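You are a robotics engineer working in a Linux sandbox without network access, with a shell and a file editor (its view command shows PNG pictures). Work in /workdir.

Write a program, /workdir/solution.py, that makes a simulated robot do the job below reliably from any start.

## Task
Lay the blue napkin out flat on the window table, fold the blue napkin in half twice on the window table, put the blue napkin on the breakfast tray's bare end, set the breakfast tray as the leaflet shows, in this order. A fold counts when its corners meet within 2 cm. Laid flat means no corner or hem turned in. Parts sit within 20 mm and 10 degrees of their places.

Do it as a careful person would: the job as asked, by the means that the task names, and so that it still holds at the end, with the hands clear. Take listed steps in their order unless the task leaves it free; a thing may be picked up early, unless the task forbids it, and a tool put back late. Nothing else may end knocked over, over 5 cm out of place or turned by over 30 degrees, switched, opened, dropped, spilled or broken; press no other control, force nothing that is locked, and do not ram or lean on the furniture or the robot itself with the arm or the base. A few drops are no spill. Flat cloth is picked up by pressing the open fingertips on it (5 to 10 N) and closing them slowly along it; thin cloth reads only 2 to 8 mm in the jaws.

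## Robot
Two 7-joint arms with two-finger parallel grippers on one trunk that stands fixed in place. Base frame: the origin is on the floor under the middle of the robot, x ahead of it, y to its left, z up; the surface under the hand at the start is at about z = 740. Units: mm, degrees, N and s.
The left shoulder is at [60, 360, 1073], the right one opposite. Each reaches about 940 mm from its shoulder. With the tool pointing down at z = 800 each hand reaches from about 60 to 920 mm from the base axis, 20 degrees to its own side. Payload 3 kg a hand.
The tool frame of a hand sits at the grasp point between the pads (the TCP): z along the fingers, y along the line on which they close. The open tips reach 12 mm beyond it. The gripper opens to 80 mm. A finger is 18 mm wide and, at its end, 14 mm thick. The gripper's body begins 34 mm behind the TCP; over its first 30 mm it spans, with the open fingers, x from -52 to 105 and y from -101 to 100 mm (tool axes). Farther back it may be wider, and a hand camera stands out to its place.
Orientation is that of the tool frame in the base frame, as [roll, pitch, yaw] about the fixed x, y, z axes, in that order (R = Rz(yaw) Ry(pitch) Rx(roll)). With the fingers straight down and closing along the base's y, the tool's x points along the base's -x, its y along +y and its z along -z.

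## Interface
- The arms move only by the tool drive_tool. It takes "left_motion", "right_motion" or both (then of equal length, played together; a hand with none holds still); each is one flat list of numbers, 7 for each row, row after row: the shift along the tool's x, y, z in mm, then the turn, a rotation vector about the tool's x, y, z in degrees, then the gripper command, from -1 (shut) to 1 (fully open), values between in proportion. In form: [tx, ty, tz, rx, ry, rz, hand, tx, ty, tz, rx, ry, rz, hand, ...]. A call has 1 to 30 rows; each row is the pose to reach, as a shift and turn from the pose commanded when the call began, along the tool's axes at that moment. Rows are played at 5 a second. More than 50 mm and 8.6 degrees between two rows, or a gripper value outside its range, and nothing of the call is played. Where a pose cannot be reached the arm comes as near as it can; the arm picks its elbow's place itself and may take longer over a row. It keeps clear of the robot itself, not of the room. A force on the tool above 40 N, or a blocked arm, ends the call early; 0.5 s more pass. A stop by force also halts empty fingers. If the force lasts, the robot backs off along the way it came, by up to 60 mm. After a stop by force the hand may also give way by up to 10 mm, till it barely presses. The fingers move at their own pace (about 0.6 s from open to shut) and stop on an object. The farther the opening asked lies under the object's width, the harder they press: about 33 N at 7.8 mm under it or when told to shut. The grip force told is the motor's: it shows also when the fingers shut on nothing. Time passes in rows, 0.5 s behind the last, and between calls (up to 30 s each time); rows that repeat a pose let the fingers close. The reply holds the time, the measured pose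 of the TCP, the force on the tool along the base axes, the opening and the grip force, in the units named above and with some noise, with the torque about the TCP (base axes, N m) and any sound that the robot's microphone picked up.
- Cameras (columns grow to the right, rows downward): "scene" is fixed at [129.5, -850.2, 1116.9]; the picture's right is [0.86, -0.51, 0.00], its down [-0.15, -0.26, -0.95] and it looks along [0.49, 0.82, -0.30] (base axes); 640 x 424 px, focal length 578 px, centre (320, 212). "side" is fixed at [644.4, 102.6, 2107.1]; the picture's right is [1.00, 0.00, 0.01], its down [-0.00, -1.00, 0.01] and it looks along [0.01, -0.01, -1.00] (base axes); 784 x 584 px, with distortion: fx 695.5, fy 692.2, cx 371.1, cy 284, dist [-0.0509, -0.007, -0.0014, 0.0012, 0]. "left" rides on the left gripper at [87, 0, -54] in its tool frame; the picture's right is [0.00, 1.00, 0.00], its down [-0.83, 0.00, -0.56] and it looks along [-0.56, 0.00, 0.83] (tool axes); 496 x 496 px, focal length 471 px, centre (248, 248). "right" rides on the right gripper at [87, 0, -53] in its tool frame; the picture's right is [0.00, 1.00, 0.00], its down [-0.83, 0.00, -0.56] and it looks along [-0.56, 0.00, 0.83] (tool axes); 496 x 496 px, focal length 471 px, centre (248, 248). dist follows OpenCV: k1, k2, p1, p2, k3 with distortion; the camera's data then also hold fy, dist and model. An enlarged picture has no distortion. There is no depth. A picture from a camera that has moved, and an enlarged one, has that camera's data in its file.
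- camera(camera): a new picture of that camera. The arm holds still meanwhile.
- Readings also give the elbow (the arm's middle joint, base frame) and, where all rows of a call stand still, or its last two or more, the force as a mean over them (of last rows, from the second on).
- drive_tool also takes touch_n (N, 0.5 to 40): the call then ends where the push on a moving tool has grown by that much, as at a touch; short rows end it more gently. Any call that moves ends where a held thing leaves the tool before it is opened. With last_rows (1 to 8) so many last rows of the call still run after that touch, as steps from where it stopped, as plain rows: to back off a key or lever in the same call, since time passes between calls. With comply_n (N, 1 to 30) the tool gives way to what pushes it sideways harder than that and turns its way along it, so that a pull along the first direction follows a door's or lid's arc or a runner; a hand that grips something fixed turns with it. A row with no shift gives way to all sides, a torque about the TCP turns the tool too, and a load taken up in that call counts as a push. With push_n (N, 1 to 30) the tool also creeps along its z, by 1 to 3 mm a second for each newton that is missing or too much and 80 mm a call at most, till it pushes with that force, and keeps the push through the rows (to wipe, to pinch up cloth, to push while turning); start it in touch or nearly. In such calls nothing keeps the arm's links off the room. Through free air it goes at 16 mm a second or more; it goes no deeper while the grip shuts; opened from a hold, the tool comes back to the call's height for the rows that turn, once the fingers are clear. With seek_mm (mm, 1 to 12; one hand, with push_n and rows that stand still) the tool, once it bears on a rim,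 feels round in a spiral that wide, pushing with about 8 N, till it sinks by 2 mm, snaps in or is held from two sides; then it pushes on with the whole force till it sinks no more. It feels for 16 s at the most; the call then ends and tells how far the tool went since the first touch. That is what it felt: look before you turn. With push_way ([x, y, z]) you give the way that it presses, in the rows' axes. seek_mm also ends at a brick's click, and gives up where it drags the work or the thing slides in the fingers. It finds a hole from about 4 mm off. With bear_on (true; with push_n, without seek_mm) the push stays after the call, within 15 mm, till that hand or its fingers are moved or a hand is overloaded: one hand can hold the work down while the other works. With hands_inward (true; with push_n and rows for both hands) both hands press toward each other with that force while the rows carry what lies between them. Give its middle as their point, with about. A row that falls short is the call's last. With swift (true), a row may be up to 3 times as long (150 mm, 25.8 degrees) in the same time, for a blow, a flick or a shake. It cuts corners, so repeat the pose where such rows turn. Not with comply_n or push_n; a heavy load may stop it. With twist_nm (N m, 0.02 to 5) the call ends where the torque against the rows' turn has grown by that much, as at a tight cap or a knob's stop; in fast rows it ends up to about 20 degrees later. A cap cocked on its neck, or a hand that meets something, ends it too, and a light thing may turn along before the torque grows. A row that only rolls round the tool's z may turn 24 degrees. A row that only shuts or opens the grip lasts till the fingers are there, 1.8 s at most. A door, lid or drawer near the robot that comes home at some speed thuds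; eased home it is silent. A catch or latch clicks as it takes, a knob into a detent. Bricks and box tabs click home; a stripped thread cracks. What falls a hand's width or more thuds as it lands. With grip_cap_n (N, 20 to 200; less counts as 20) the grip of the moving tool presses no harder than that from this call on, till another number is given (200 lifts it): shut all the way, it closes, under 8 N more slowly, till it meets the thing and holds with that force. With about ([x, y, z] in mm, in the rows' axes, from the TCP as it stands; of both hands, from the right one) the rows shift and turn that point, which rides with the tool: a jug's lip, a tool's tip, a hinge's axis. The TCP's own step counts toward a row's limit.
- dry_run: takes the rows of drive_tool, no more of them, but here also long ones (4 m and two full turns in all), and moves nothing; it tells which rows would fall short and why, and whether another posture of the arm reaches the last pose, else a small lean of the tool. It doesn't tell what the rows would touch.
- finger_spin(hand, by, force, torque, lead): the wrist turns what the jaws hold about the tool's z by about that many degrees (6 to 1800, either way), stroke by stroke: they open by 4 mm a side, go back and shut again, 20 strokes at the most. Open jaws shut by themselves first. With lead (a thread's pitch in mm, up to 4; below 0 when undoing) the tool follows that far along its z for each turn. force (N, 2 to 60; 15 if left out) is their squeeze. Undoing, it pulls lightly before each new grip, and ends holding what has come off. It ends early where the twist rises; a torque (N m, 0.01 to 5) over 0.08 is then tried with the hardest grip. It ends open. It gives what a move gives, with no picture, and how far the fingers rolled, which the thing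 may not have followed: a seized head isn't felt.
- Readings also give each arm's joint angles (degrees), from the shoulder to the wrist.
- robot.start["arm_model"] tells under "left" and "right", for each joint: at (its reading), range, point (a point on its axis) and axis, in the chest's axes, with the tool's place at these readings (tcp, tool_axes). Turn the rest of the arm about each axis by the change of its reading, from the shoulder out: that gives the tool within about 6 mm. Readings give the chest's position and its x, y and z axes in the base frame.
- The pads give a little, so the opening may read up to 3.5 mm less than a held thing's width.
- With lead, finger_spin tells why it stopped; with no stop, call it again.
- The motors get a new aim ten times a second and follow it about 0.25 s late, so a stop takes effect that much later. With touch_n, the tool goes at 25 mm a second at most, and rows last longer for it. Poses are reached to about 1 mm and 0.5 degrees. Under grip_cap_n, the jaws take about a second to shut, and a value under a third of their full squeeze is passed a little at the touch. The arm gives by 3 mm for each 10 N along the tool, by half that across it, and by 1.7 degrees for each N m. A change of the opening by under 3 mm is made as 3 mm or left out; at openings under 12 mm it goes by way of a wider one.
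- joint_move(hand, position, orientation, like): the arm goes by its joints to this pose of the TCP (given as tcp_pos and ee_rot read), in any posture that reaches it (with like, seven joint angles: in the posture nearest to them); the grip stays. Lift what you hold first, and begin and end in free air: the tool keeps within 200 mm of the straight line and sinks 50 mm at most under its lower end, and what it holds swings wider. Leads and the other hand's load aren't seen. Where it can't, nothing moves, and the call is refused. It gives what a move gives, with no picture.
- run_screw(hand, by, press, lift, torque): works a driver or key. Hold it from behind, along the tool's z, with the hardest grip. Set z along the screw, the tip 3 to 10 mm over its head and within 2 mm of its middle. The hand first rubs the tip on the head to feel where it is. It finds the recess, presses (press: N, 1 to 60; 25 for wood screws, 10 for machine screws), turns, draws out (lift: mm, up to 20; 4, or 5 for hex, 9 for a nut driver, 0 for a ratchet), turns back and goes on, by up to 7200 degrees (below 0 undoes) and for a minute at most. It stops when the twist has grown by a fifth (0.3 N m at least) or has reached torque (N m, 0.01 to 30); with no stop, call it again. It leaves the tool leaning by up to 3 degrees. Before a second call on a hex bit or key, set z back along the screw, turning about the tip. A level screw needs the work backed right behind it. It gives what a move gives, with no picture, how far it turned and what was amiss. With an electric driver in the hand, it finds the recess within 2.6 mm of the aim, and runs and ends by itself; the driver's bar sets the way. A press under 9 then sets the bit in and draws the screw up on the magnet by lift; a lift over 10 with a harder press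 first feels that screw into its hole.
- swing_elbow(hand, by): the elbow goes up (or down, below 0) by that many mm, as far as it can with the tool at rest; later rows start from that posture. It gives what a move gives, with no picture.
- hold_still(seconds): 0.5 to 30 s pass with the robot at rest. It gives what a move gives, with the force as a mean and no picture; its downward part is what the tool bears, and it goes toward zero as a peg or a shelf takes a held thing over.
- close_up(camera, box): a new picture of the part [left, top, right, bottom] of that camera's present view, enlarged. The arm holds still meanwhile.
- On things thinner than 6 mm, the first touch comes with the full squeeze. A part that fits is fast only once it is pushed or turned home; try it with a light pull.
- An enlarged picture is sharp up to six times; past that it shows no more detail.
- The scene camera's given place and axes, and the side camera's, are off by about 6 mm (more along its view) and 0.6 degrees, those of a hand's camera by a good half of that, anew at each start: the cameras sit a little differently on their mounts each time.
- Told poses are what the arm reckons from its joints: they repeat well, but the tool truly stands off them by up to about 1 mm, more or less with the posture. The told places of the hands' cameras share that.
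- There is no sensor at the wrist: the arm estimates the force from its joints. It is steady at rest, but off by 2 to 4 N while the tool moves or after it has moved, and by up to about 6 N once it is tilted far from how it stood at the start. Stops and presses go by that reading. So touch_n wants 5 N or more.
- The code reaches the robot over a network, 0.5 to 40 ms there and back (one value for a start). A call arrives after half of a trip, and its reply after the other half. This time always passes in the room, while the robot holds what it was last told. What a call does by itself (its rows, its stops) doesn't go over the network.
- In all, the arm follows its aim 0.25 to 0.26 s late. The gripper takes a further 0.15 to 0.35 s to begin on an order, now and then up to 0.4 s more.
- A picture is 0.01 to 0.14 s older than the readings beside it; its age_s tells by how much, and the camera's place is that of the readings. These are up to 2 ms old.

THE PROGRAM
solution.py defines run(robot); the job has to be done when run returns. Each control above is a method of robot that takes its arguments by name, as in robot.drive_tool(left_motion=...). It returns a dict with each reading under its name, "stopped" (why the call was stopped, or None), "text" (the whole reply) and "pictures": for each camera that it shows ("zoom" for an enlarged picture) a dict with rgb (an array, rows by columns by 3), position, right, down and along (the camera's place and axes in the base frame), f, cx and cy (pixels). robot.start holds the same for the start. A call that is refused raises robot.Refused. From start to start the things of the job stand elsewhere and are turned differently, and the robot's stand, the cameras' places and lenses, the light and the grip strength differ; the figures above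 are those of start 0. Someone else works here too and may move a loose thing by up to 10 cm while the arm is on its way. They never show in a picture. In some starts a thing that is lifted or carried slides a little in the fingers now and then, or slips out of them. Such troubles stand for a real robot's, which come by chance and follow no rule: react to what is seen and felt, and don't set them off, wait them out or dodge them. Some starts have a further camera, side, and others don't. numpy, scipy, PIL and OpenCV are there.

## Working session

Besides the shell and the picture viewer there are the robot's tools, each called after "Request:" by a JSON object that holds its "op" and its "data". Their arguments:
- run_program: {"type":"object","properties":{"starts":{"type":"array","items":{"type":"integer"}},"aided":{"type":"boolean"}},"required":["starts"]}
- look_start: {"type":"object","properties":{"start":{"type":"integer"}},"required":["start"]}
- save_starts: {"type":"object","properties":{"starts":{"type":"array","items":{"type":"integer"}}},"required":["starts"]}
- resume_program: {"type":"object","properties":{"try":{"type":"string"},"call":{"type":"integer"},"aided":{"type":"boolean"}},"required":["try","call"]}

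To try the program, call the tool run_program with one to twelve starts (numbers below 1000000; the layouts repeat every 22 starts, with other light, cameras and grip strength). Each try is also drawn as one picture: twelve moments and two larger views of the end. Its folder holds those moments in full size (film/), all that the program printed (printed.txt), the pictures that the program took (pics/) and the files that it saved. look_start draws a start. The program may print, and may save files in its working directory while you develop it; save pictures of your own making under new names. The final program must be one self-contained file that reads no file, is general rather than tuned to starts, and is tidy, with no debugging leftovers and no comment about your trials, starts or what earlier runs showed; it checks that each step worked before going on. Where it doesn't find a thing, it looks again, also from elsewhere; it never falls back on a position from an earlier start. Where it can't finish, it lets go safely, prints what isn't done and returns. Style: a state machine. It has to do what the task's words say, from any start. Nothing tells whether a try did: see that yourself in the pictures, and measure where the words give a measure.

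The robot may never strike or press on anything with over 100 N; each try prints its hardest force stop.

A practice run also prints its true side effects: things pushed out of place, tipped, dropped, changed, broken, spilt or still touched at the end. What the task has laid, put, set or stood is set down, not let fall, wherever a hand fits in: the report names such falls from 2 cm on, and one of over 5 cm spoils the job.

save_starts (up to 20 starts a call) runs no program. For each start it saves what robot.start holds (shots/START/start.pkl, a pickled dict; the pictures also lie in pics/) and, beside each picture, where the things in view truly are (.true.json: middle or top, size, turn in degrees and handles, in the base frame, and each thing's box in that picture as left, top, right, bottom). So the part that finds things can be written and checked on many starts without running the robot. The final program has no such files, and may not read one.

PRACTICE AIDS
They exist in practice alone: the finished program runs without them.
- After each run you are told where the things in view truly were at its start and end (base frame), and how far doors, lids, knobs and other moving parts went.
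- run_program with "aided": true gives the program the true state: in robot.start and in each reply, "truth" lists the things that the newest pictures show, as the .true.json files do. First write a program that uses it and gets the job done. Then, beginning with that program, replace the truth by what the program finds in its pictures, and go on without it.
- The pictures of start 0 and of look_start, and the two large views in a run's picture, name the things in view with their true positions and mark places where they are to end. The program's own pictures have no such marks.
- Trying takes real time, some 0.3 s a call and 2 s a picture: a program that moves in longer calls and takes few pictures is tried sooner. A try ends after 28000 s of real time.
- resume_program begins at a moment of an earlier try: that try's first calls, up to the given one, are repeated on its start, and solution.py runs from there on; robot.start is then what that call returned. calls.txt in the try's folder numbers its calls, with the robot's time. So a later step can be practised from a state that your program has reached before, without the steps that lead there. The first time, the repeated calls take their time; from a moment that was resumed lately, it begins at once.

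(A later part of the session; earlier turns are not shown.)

```bash
cd /workdir; ls; ls src dev; wc -l src/*.py dev/*.py; cat src/a_base.py
```

```text
dev
old
pics
runs
shots
solution.py
src
start0
view
dev:
__pycache__
at.py
calib.pkl
col.py
ct.py
data.py
dbg.py
exp.py
exp009.py
exp013.py
expa.py
expc.py
fake.py
fing.py
fitt.py
fx.py
harness.py
lib.py
mk.py
mont.py
new.py
pk.py
prof.py
show.py
srch.py
sum.py
t.py
trayt.py
truth.py

src:
a_base.py
b_arms.py
c_cloth.py
d_parts.py
e_table.py
f_drape.py
   231 src/a_base.py
   186 src/b_arms.py
   123 src/c_cloth.py
   177 src/d_parts.py
   289 src/e_table.py
   306 src/f_drape.py
    20 dev/at.py
    25 dev/col.py
    25 dev/ct.py
    20 dev/data.py
    39 dev/dbg.py
    17 dev/exp.py
   172 dev/exp009.py
    16 dev/exp013.py
    48 dev/expa.py
    23 dev/expc.py
    53 dev/fake.py
    31 dev/fing.py
    17 dev/fitt.py
    45 dev/fx.py
    42 dev/harness.py
   111 dev/lib.py
     5 dev/mk.py
    12 dev/mont.py
     6 dev/new.py
    12 dev/pk.py
    20 dev/prof.py
    12 dev/show.py
    13 dev/srch.py
    23 dev/sum.py
    16 dev/t.py
     6 dev/trayt.py
     8 dev/truth.py
  2149 total
import itertools
from collections import Counter, namedtuple
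from functools import cached_property

import cv2
import numpy as np
from scipy import ndimage, optimize
from scipy.spatial import distance
from scipy.spatial.transform import Rotation

HANDS = ("left", "right")
SIDE = {"left": 1.0, "right": -1.0}
OTHER = {"left": "right", "right": "left"}
TABLE = 740.0


class Setback(Exception):
    """A step has not come out as it should."""


# ---------------------------------------------------------------- geometry

def vec(*values):
    return np.array(values, float)


def norm(v):
    return float(np.linalg.norm(v))


def unit(v):
    return np.asarray(v, float) / max(norm(v), 1e-9)


def units(vectors):
    return vectors / (np.linalg.norm(vectors, axis=-1, keepdims=True) + 1e-9)


def heading(degrees):
    return vec(np.cos(np.radians(degrees)), np.sin(np.radians(degrees)))


def azimuth(v):
    return float(np.degrees(np.arctan2(v[1], v[0])))


def across(v):
    return vec(-v[1], v[0])


def wrap(angle, period=360.0):
    return (angle + period / 2) % period - period / 2


def at(xy, z):
    return vec(xy[0], xy[1], z)


def ramp(values, low, high):
    return np.clip((values - low) / (high - low), 0, 1)


def ring(xy, radius, z, count=16):
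    angles = np.linspace(0, 2 * np.pi, count, endpoint=False)
    return np.c_[xy[0] + radius * np.cos(angles), xy[1] + radius * np.sin(angles), np.full(count, z)]


def block(xs, ys, zs):
    return np.array(list(itertools.product(xs, ys, zs)), float)


def spin(degrees):
    c, s = heading(degrees)
    return np.array([(c, -s, 0), (s, c, 0), (0, 0, 1)])


def slope(direction):
    """The angle of a unit vector from the vertical, as a horizontal vector."""
    return unit(direction[:2]) * np.degrees(np.arccos(np.clip(direction[2], -1, 1)))


class Pose:
    """A hand pose: the fingers point down, roll by `yaw` about the vertical (0: they
    close along y, the camera is on the robot's side) and then lean by |lean| degrees
    toward the horizontal direction `lean`."""

    DOWN = np.diag([-1.0, 1.0, -1.0])

    def __init__(self, p, yaw=0.0, lean=(0.0, 0.0)):
        self.p = np.array(p, float)
        self.yaw = float(yaw)
        self.lean = np.array(lean, float)

    @staticmethod
    def swing(lean):
        return Rotation.from_rotvec([lean[1], -lean[0], 0.0], degrees=True).as_matrix()

    @classmethod
    def from_axes(cls, p, axes, near_yaw):
        lean = -slope(-axes[:, 2])
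        yaw = azimuth(-(cls.swing(lean).T @ axes)[:, 0])
        return cls(p, near_yaw + wrap(yaw - near_yaw), lean)

    @cached_property
    def axes(self):
        return self.swing(self.lean) @ spin(self.yaw) @ self.DOWN

    def carry(self, points):
        """Points of the tool frame in the base frame."""
        return self.p + points @ self.axes.T

    def moved(self, shift):
        return Pose(self.p + shift, self.yaw, self.lean)

    def raised(self, height):
        return self.moved(vec(0, 0, height))

    def placed(self, p):
        return Pose(p, self.yaw, self.lean)

    def toward(self, other, t):
        return Pose(self.p + (other.p - self.p) * t, self.yaw + (other.yaw - self.yaw) * t,
                    self.lean + (other.lean - self.lean) * t)


def climb(score, start, steps, rounds=5, count=150):
    """The arguments near `start` with the highest score, by a narrowing random search
    that begins with the rows of `steps` as its strides."""
    random = np.random.default_rng(0)
    offset, scatter = np.zeros(len(steps)), np.eye(len(steps))
    for size in [4 * count] + [count] * (rounds - 1):
        tries = np.vstack([offset, random.multivariate_normal(offset, scatter, size)])
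        scores = score(start + tries @ steps)
        leaders = tries[np.argsort(-scores)[:count // 10]]
        scatter = 0.25 * scatter + 0.75 * np.cov(leaders.T)
        offset = leaders[0]
    return start + offset @ steps, float(scores.max())


# ---------------------------------------------------------------- pictures

def disc(radius):
    return cv2.getStructuringElement(cv2.MORPH_ELLIPSE, (2 * radius + 1, 2 * radius + 1))


def lookup(image, pixels):
    return cv2.remap(image, np.ascontiguousarray(pixels, np.float32), None, cv2.INTER_LINEAR)


def largest_patch(mask):
    labels, _ = ndimage.label(mask)
    return labels == 1 + np.argmax(np.bincount(labels.ravel(), minlength=2)[1:])


class View:
    """A picture, the model of the camera that took it, and its colours and edges."""

    def __init__(self, picture, shift=0.0):
        self.rgb = picture["rgb"]
        self.origin = np.array(picture["position"], float) + shift
        self.axes = np.array([picture["right"], picture["down"], picture["along"]], float)
        self.focal = float(picture["f"])
        self.centre = vec(picture["cx"], picture["cy"]) - 0.5
        self.size = vec(self.rgb.shape[1], self.rgb.shape[0])
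        self.free = np.ones(self.rgb.shape[:2], np.float32)
        red, green, blue = cv2.split(np.log(cv2.GaussianBlur(self.rgb.astype(np.float32), (0, 0), 0.7) + 6))
        warm, pale = red - green, green - blue
        self.colours = {
            "yellow": ramp(pale - warm, 0.18, 0.36),
            "brown": ramp(warm, 0.2, 0.3) * ramp(pale, 0.3, 0.42) * ramp(pale - warm, 0.42, 0.28),
            "white": ramp(np.abs(warm + pale), 0.44, 0.24),
            "blue": ramp(-warm - pale, -0.05, 0.2),
            "red": ramp(warm - pale, 0.0, 0.1),
            "cork": ramp(pale - warm, 0.0, 0.1),
        }
        self.channels = cv2.merge([(red + green + blue) / 3, 1.5 * warm, 1.5 * pale])
        self.fields = {}

    def pixels(self, points):
        local = (np.asarray(points, float) - self.origin) @ self.axes.T
        return local[..., :2] / np.maximum(local[..., 2:], 1.0) * self.focal + self.centre

    def scale(self, point):
        """Pixels to the millimetre at that point."""
        return self.focal / norm(point - self.origin)

    def hide(self, body):
        """Leaves out the part of the picture that a convex body (a cloud of points) covers."""
        if ((body - self.origin) @ self.axes[2]).min() > 20:
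            cv2.fillConvexPoly(self.free, cv2.convexHull(self.pixels(body).astype(np.int32)), 0.0)

    def field(self, blur):
        """Each pixel's edge direction, as a doubled angle, scaled to 1 on the crest of an edge."""
        if blur not in self.fields:
            smooth = cv2.GaussianBlur(self.channels, (0, 0), 0.7)
            du, dv = (cv2.Sobel(smooth, cv2.CV_32F, *order) / 8 for order in ((1, 0), (0, 1)))
            crest = cv2.dilate((du * du + dv * dv).sum(2), disc(2)) + 0.02 ** 2
            field = cv2.merge([(du * du - dv * dv).sum(2) / crest, (2 * du * dv).sum(2) / crest])
            self.fields[blur] = cv2.GaussianBlur(field, (0, 0), blur) * np.float32(np.hypot(1, blur))
        return self.fields[blur]

    def edge_match(self, points, normals, blur):
        """How well each row of outline points lies on edges of the picture. The normals are
        those of the planes through the camera that touch the outline there."""
        pixels = self.pixels(points)
        u, v = np.moveaxis(units(normals @ self.axes[:2].T), -1, 0)
        field, free = lookup(self.field(blur), pixels), lookup(self.free, pixels) * normals.any(-1)
        match = field[..., 0] * (u * u - v * v) + field[..., 1] * 2 * u * v
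        return (match * free).sum(1) / np.maximum(free.sum(1), 0.5 * free.shape[1])

    def colour_match(self, points, colour):
        pixels = self.pixels(points)
        free = lookup(self.free, pixels)
        return (lookup(self.colours[colour], pixels) * free).sum(1) / np.maximum(free.sum(1), 0.4 * free.shape[1])


class TopView:
    """A picture redrawn as seen from above on a level surface; rows run along x, columns along y."""

    def __init__(self, view, low, high, z, cell=1.0):
        self.low, self.cell = np.array(low, float), cell
        self.xy = np.moveaxis(np.mgrid[low[0]:high[0]:cell, low[1]:high[1]:cell], 0, -1)
        self.pixels = view.pixels(np.dstack([self.xy, np.full(self.xy.shape[:2], z)]))
        self.seen = self.sample(view.free) > 0.99

    def sample(self, image):
        return lookup(image, self.pixels)

    def value(self, grid, xy):
        index = (np.atleast_2d(xy) - self.low) / self.cell
        return ndimage.map_coordinates(grid.astype(np.float32), np.moveaxis(index, -1, 0), order=0)
```

```bash
cd /workdir; cat src/b_arms.py src/c_cloth.py
```

```text
# ---------------------------------------------------------------- arms

FINGER_EDGE = np.array([(7.2, 13, 11.2), (7.2, 0, 11.2), (5.3, 0, 12.2), (2.0, 0, 12.6), (1.7, 0, 10.7), (-2.5, 0, 12.6),
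                        (-6.3, 0, 12.2), (-8.5, 0, 10.7), (-9.6, 0, 8.8), (-9.9, 0, 6.1), (-6.6, 0, 2.2),
                        (-9.2, 0, 1.6), (-9.0, 0, -5.2)])
HAND_BODY = np.vstack([block((-26, -13, 0, 13, 26), np.linspace(-102, 102, 15), (-34,)),
                       block((-33, 33), np.linspace(-102, 102, 15), (-46, -70)),
                       block((-52,), (-15, 15), (-42, -70)),
                       [(x, y, z) for x, z in ((50, -50), (70, -50), (80, -43), (90, -36), (98, -47), (105, -57), (84, -72))
                        for y in (-22, 0, 22)]])


def finger(opening, side, margin=0.0):
    """Points on a finger, in the tool frame."""
    wide = (-10 - margin, 0, 10 + margin)
    return np.vstack([block(wide, side * (opening / 2 + vec(-margin, thick + margin)), (z,))
                      for z, thick in ((12 + margin, 14), (0, 16), (-12, 20), (-24, 24), (-34, 27))])


class Arms:
    """Both arms: readings, reach and smooth moves through waypoints."""

    WRIST_BACK, WRIST_ASIDE, STRETCH = 207.0, 88.0, 703.0
    ROW_TURN = 8.0
    ROLL_RANGE = (-112.0, 202.0)

    def __init__(self, robot):
        self.robot = robot
        self.now = dict(robot.start)
        self.shoulder = {h: vec(60, 360 * SIDE[h], 1073) for h in HANDS}
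        for hand, model in robot.start.get("arm_model", {}).items():
            self.shoulder[hand] = vec(*model["point"][0]) + robot.start["chest position"]
        self.mount_error = {h: np.zeros(3) for h in HANDS}
        self.finger_views = {h: [] for h in HANDS}
        self.opening = {h: 0.0 if self.now[h + "_grip_force"] > 5 else self.width(h) for h in HANDS}

    def call(self, control, **arguments):
        reply = getattr(self.robot, control)(**arguments)
        self.now.update(reply)
        return reply

    def look(self, hand, area=None):
        """A picture of the hand's camera; with `area`, one enlarged to the box around these points."""
        pose = self.pose(hand)
        shift = pose.axes @ self.mount_error[hand]
        view = View(self.call("camera", camera=hand)["pictures"][hand], shift)
        if area is not None:
            pixels = np.clip(view.pixels(area), 0, view.size)
            box = [int(n) for n in (*pixels.min(0), *pixels.max(0))]
            if min(box[2] - box[0], box[3] - box[1]) > 60:
                view = View(self.call("close_up", camera=hand, box=box)["pictures"]["zoom"], shift)
        for side in (-1, 1):
            view.hide(pose.carry(finger(self.width(hand), side, 1.5)))
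        return view

    def calibrate(self, hand):
        """Finds how far the camera sits off its told place, from where it sees the open fingertips."""
        pose = self.pose(hand)
        self.finger_views[hand].append((View(self.call("camera", camera=hand)["pictures"][hand]), pose))
        pieces = [(a + (b - a) * t + vec(0, self.width(hand) / 2, 0), b - a) for a, b in zip(FINGER_EDGE, FINGER_EDGE[1:])
                  for t in np.arange(0.5, norm(b - a)) / norm(b - a)]
        points, tangents = (np.vstack([part, part * (1, -1, 1)]) for part in map(np.array, zip(*pieces)))

        def score(errors, blur):
            total = 0
            for view, seen_from in self.finger_views[hand]:
                edge = seen_from.carry(points - errors[:, None])
                total += view.edge_match(edge, np.cross(edge - view.origin, tangents @ seen_from.axes.T), blur)
            return total / len(self.finger_views[hand])

        error = np.zeros(3)
        for blur, stride in ((6, 3.5), (2, 1.2), (0.7, 0.4)):
            error, match = climb(lambda errors: score(errors, blur), error, np.eye(3) * stride, rounds=7, count=200)
        if match > 0.3:
            self.mount_error[hand] = error
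        return match

    def width(self, hand):
        return float(self.now[hand + "_width"])

    def force(self, hand):
        return np.array(self.now[hand + "_force"], float)

    def bearing(self, hand, p):
        return azimuth(p[:2] - self.shoulder[hand][:2])

    def pose(self, hand):
        p = np.array(self.now[hand + "_tcp_pos"], float)
        axes = Rotation.from_euler("xyz", self.now[hand + "_ee_rot"], degrees=True).as_matrix()
        wrist_roll = self.now[hand + "_joint angles"][6]
        return Pose.from_axes(p, axes, self.bearing(hand, p) + SIDE[hand] * wrist_roll)

    def stretch(self, hand, pose):
        """The distance from shoulder to wrist that the pose asks for."""
        fingers = pose.axes[:, 2]
        arm = pose.p - self.WRIST_BACK * fingers - self.shoulder[hand]
        along = arm @ fingers
        return float(np.hypot(along, norm(arm - along * fingers) - self.WRIST_ASIDE))

    def can_roll(self, hand, pose):
        roll = SIDE[hand] * (self.bearing(hand, pose.p) - pose.yaw)
        return self.ROLL_RANGE[0] <= roll <= self.ROLL_RANGE[1]

    def reachable(self, hand, pose):
        return self.stretch(hand, pose) <= self.STRETCH and self.can_roll(hand, pose)

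    def apart(self, one, other):
        """Whether two hands, with their wrists, have room beside each other in these poses."""
        wrists = [pose.p - np.outer((150, 200, 250), pose.axes[:, 2]) for pose in (one, other)]
        bodies = [pose.carry(HAND_BODY) for pose in (one, other)]
        return (distance.cdist(*wrists).min() > 195 and distance.cdist(*bodies).min() > 25
                and min(distance.cdist(wrists[0], bodies[1]).min(), distance.cdist(wrists[1], bodies[0]).min()) > 95)

    def within_reach(self, hand, pose):
        """The pose, leant outward as far as the arm needs to get there."""
        outward = heading(self.bearing(hand, pose.p))

        def leant(angle):
            return Pose(pose.p, pose.yaw, pose.lean + outward * angle)

        def excess(angle):
            return self.stretch(hand, leant(angle)) - self.STRETCH - 3

        if excess(0) <= 0:
            return pose
        most = max(5.0, 55.0 - pose.lean @ outward)
        return leant(optimize.brentq(excess, 0, most, xtol=0.05) if excess(most) < 0 else most)

    def rows_along(self, routes, speed, ease):
        """Cuts the routes into rows of bounded length; the hands pass their waypoints together."""
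        hands = list(routes)
        fine = {h: [self.pose(h)] for h in hands}
        last = {h: fine[h][0] for h in hands}
        for leg in range(max(len(route) for route in routes.values())):
            ends = {h: routes[h][min(leg, len(routes[h]) - 1)] for h in hands}
            count = 1 + int(max(max(norm(ends[h].p - last[h].p) / 8, abs(ends[h].yaw - last[h].yaw) / 2,
                                    norm(ends[h].lean - last[h].lean) / 2) for h in hands))
            for h in hands:
                fine[h] += [self.within_reach(h, last[h].toward(ends[h], (i + 1) / count))
                            for i in range(count)]
            last = ends
        cost = np.max([[max(norm(b.p - a.p) / (speed / 5),
                            (abs(b.yaw - a.yaw) ** 2 + norm(b.lean - a.lean) ** 2) ** 0.5 / (self.ROW_TURN - 0.8))
                        for a, b in zip(fine[h], fine[h][1:])] for h in hands], 0)
        done = np.concatenate([[0], np.cumsum(cost + 1e-9)])
        count = max(1, int(np.ceil(done[-1])) + ease)
        index = np.arange(count)
        weights = np.minimum(1, np.minimum(index + 1, count - index) / (ease + 1))
        while weights.sum() < done[-1]:
            weights = np.insert(weights, len(weights) // 2, 1.0)
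        marks = np.interp(np.cumsum(weights) / weights.sum() * done[-1], done, np.arange(len(done)))
        lower = np.minimum(marks.astype(int), len(done) - 2)
        return {h: [fine[h][i].toward(fine[h][i + 1], m - i) for i, m in zip(lower, marks)] for h in hands}

    def play(self, rows, openings, **options):
        """Plays poses and openings row by row; gives the reason of an early stop, if any."""
        count = len(next(iter(rows.values())))
        for first in range(0, count, 30):
            motions = {}
            for hand, poses in rows.items():
                here = self.pose(hand)
                numbers = []
                for pose, opening in zip(poses[first:first + 30], openings[hand][first:first + 30]):
                    turn = Rotation.from_matrix(here.axes.T @ pose.axes).as_rotvec(degrees=True)
                    numbers += [*(here.axes.T @ (pose.p - here.p)), *turn, np.clip(opening / 40 - 1, -1, 1)]
                    self.opening[hand] = opening
                motions[hand + "_motion"] = [float(n) for n in numbers]
            reply = self.call("drive_tool", **motions, **options)
            if reply["stopped"]:
                return reply["stopped"]
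        return None

    def move(self, routes, speed=220.0, ease=1, opening=None, dwell=0, **options):
        """Moves one or both hands through their waypoints. `opening` maps a hand to the
        width that it takes on the way."""
        rows = self.rows_along(routes, speed, ease)
        rows = {h: poses + poses[-1:] * dwell for h, poses in rows.items()}
        openings = {h: [(opening or {}).get(h, self.opening[h])] * len(rows[h]) for h in rows}
        return self.play(rows, openings, **options)

    def grip(self, hands, widths, **options):
        """Steps the jaws of the given hands through the widths, standing still."""
        rows = {h: [self.pose(h)] * len(widths) for h in hands}
        return self.play(rows, {h: list(widths) for h in hands}, **options)


# ---------------------------------------------------------------- seeing the napkin

CLOTH = 325.0
Spot = namedtuple("Spot", "point inward")


class Hem(namedtuple("Hem", "left right inward")):
    """A straight stretch of the napkin's rim."""

    @property
    def length(self):
        return norm(self.left - self.right)


class Outline(TopView):
    """The napkin's outline on a level surface."""

    def __init__(self, view, low, high, z):
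        super().__init__(view, low, high, z)
        smooth = cv2.GaussianBlur(view.rgb.astype(np.float32), (0, 0), 0.8)
        self.blueness = self.sample((smooth[..., 2] - smooth[..., 0]) / (smooth.sum(2) + 30))
        values = self.blueness[self.seen]
        if (values > 0.08).sum() < 1500 or (values < 0).sum() < 1500:
            raise Setback("the napkin is not in sight")
        level = np.clip((np.percentile(values[values > 0.08], 70) + np.median(values[values < 0])) / 2, 0.01, 0.09)
        blue = cv2.morphologyEx(((self.blueness > level) & self.seen).astype(np.uint8), cv2.MORPH_OPEN, disc(2))
        joined = cv2.morphologyEx(np.pad(blue, 20), cv2.MORPH_CLOSE, disc(15))[20:-20, 20:-20]
        self.mask = ndimage.binary_fill_holes(largest_patch(joined))
        self.points = self.xy[self.mask]
        if len(self.points) < 2500:
            raise Setback("the napkin is not in sight")
        self.contour = cv2.findContours(self.mask.astype(np.uint8), cv2.RETR_EXTERNAL, cv2.CHAIN_APPROX_NONE)[0][0]
        self.rim = self.contour[:, 0, ::-1] + self.low
        clear = cv2.erode(np.pad(self.seen.astype(np.uint8), 1), disc(4))[1:-1, 1:-1]
        self.sure = self.value(clear, self.rim) > 0

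    def wedge(self, tip, radius=24.0):
        """The outline's angle at a point of its rim, and the direction into the cloth."""
        offsets = self.points - tip
        near = offsets[np.hypot(*offsets.T) < radius]
        return 360 * len(near) / (np.pi * radius ** 2), unit(near.mean(0) if len(near) else offsets.mean(0))

    def spot(self, point, radius=24.0):
        return Spot(point, self.wedge(point, radius)[1])

    def tips(self):
        """The outline's tips, those most like a corner first."""
        kernel = disc(22).astype(np.float32)
        share = cv2.filter2D(self.mask.astype(np.float32), -1, kernel / kernel.sum(), borderType=cv2.BORDER_CONSTANT)
        rim = self.rim[self.sure]
        angles, found = 360 * self.value(share, rim), []
        for i in np.argsort(angles):
            if angles[i] < 150 and all(norm(rim[i] - rim[j]) > 35 for j in found):
                found.append(i)
        return [self.spot(rim[i]) for i in sorted(found, key=lambda i: abs(angles[i] - 75))]

    def hems(self):
        """The long straight stretches of the rim that run with the napkin's stripes."""
        slopes = (cv2.Sobel(self.blueness, cv2.CV_32F, 0, 1) + 1j * cv2.Sobel(self.blueness, cv2.CV_32F, 1, 0))[self.mask]
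        vertices = cv2.approxPolyDP(self.contour, 5, True)[:, 0, ::-1] + self.low
        for a, b in zip(vertices, np.roll(vertices, -1, 0)):
            if norm(b - a) < 70:
                continue
            run = np.array([a, (a + b) / 2, b])
            for _ in range(2):
                middle = run.mean(0)
                along = np.linalg.svd(run - middle, full_matrices=False)[2][0]
                beside = np.abs((self.rim - middle) @ across(along))
                start = np.argmin(np.hypot(*(self.rim - middle).T))
                order = np.roll(np.arange(len(beside)), -start)
                close = (beside < 9)[order] & self.sure[order]
                run = self.rim[order[np.minimum.accumulate(close) | np.minimum.accumulate(close[::-1])[::-1]]]
                if len(run) < 50:
                    break
            else:
                along = along * np.sign(along[1] or 1)
                reach = (run - middle) @ along
                inward = across(along) * np.sign(self.wedge(self.rim[start])[1] @ across(along))
                depth, place = (self.points - middle) @ inward, (self.points - middle) @ along
                band = slopes[(depth > 8) & (depth < 70) & (place > reach.min() + 8) & (place < reach.max() - 8)]
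                band = band / complex(*along)
                with_stripes = (band ** 4 / (np.abs(band) ** 2 + 1e-9)).real.sum() / ((np.abs(band) ** 2).sum() + 1e-9)
                ends = run[np.argmax(reach - 0.5 * (run - middle) @ inward)], run[np.argmin(reach + 0.5 * (run - middle) @ inward)]
                if with_stripes > 0.45:
                    yield Hem(*ends, inward)


class Sheet:
    """The rectangle that the napkin covers: `along` is its axis nearest to x, `size` its usual
    extents along and across that axis and `span` its greatest."""

    def __init__(self, outline):
        box = cv2.boxPoints(cv2.minAreaRect(outline.points.astype(np.float32))).astype(float)
        self.along = heading(wrap(azimuth(box[1] - box[0]), 90))
        self.axes = np.array([self.along, across(self.along)])
        self.local = outline.points @ self.axes.T
        self.bounds = np.array([self.extent(axis, self.local) for axis in (0, 1)])
        self.centre, self.size = self.bounds.mean(1) @ self.axes, self.bounds[:, 1] - self.bounds[:, 0] + 1
        self.span = np.ptp(self.local, axis=0) + 1
        self.whole = bool(outline.sure.mean() > 0.98)
        rim = outline.rim @ self.axes.T
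        self.dent = float(np.minimum(rim - self.bounds[:, 0], self.bounds[:, 1] - rim).min(1).max())
        corners = [outline.points[np.argmax(self.local @ way)] for way in ((-1, -1), (1, -1), (1, 1), (-1, 1))]
        self.sides = [norm(corners[i] - corners[i - 1]) for i in range(4)]
        self.diagonals = [norm(corners[i] - corners[i + 2]) for i in range(2)]

    @staticmethod
    def extent(axis, local):
        """Where most lines of points along that axis begin and end."""
        lines = np.round(local[:, 1 - axis]).astype(int)
        return vec(*(np.median(extreme(local[:, axis], lines, np.unique(lines))) for extreme in (ndimage.minimum, ndimage.maximum)))

    def middle_of(self, side):
        """The middle of the left (1) or the right (-1) edge."""
        x = self.extent(0, self.local[np.abs(self.local[:, 1] - self.bounds[1, int(side > 0)]) < 55]).mean()
        y = self.extent(1, self.local[np.abs(self.local[:, 0] - x) < 45])[int(side > 0)]
        return vec(x, y) @ self.axes

    def is_flat(self):
        return (self.whole and self.size.min() > CLOTH - 12 and min(self.sides) > CLOTH - 18
                and self.dent < 14 and sum(self.diagonals) > 2 * 2 ** 0.5 * CLOTH - 30)
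```

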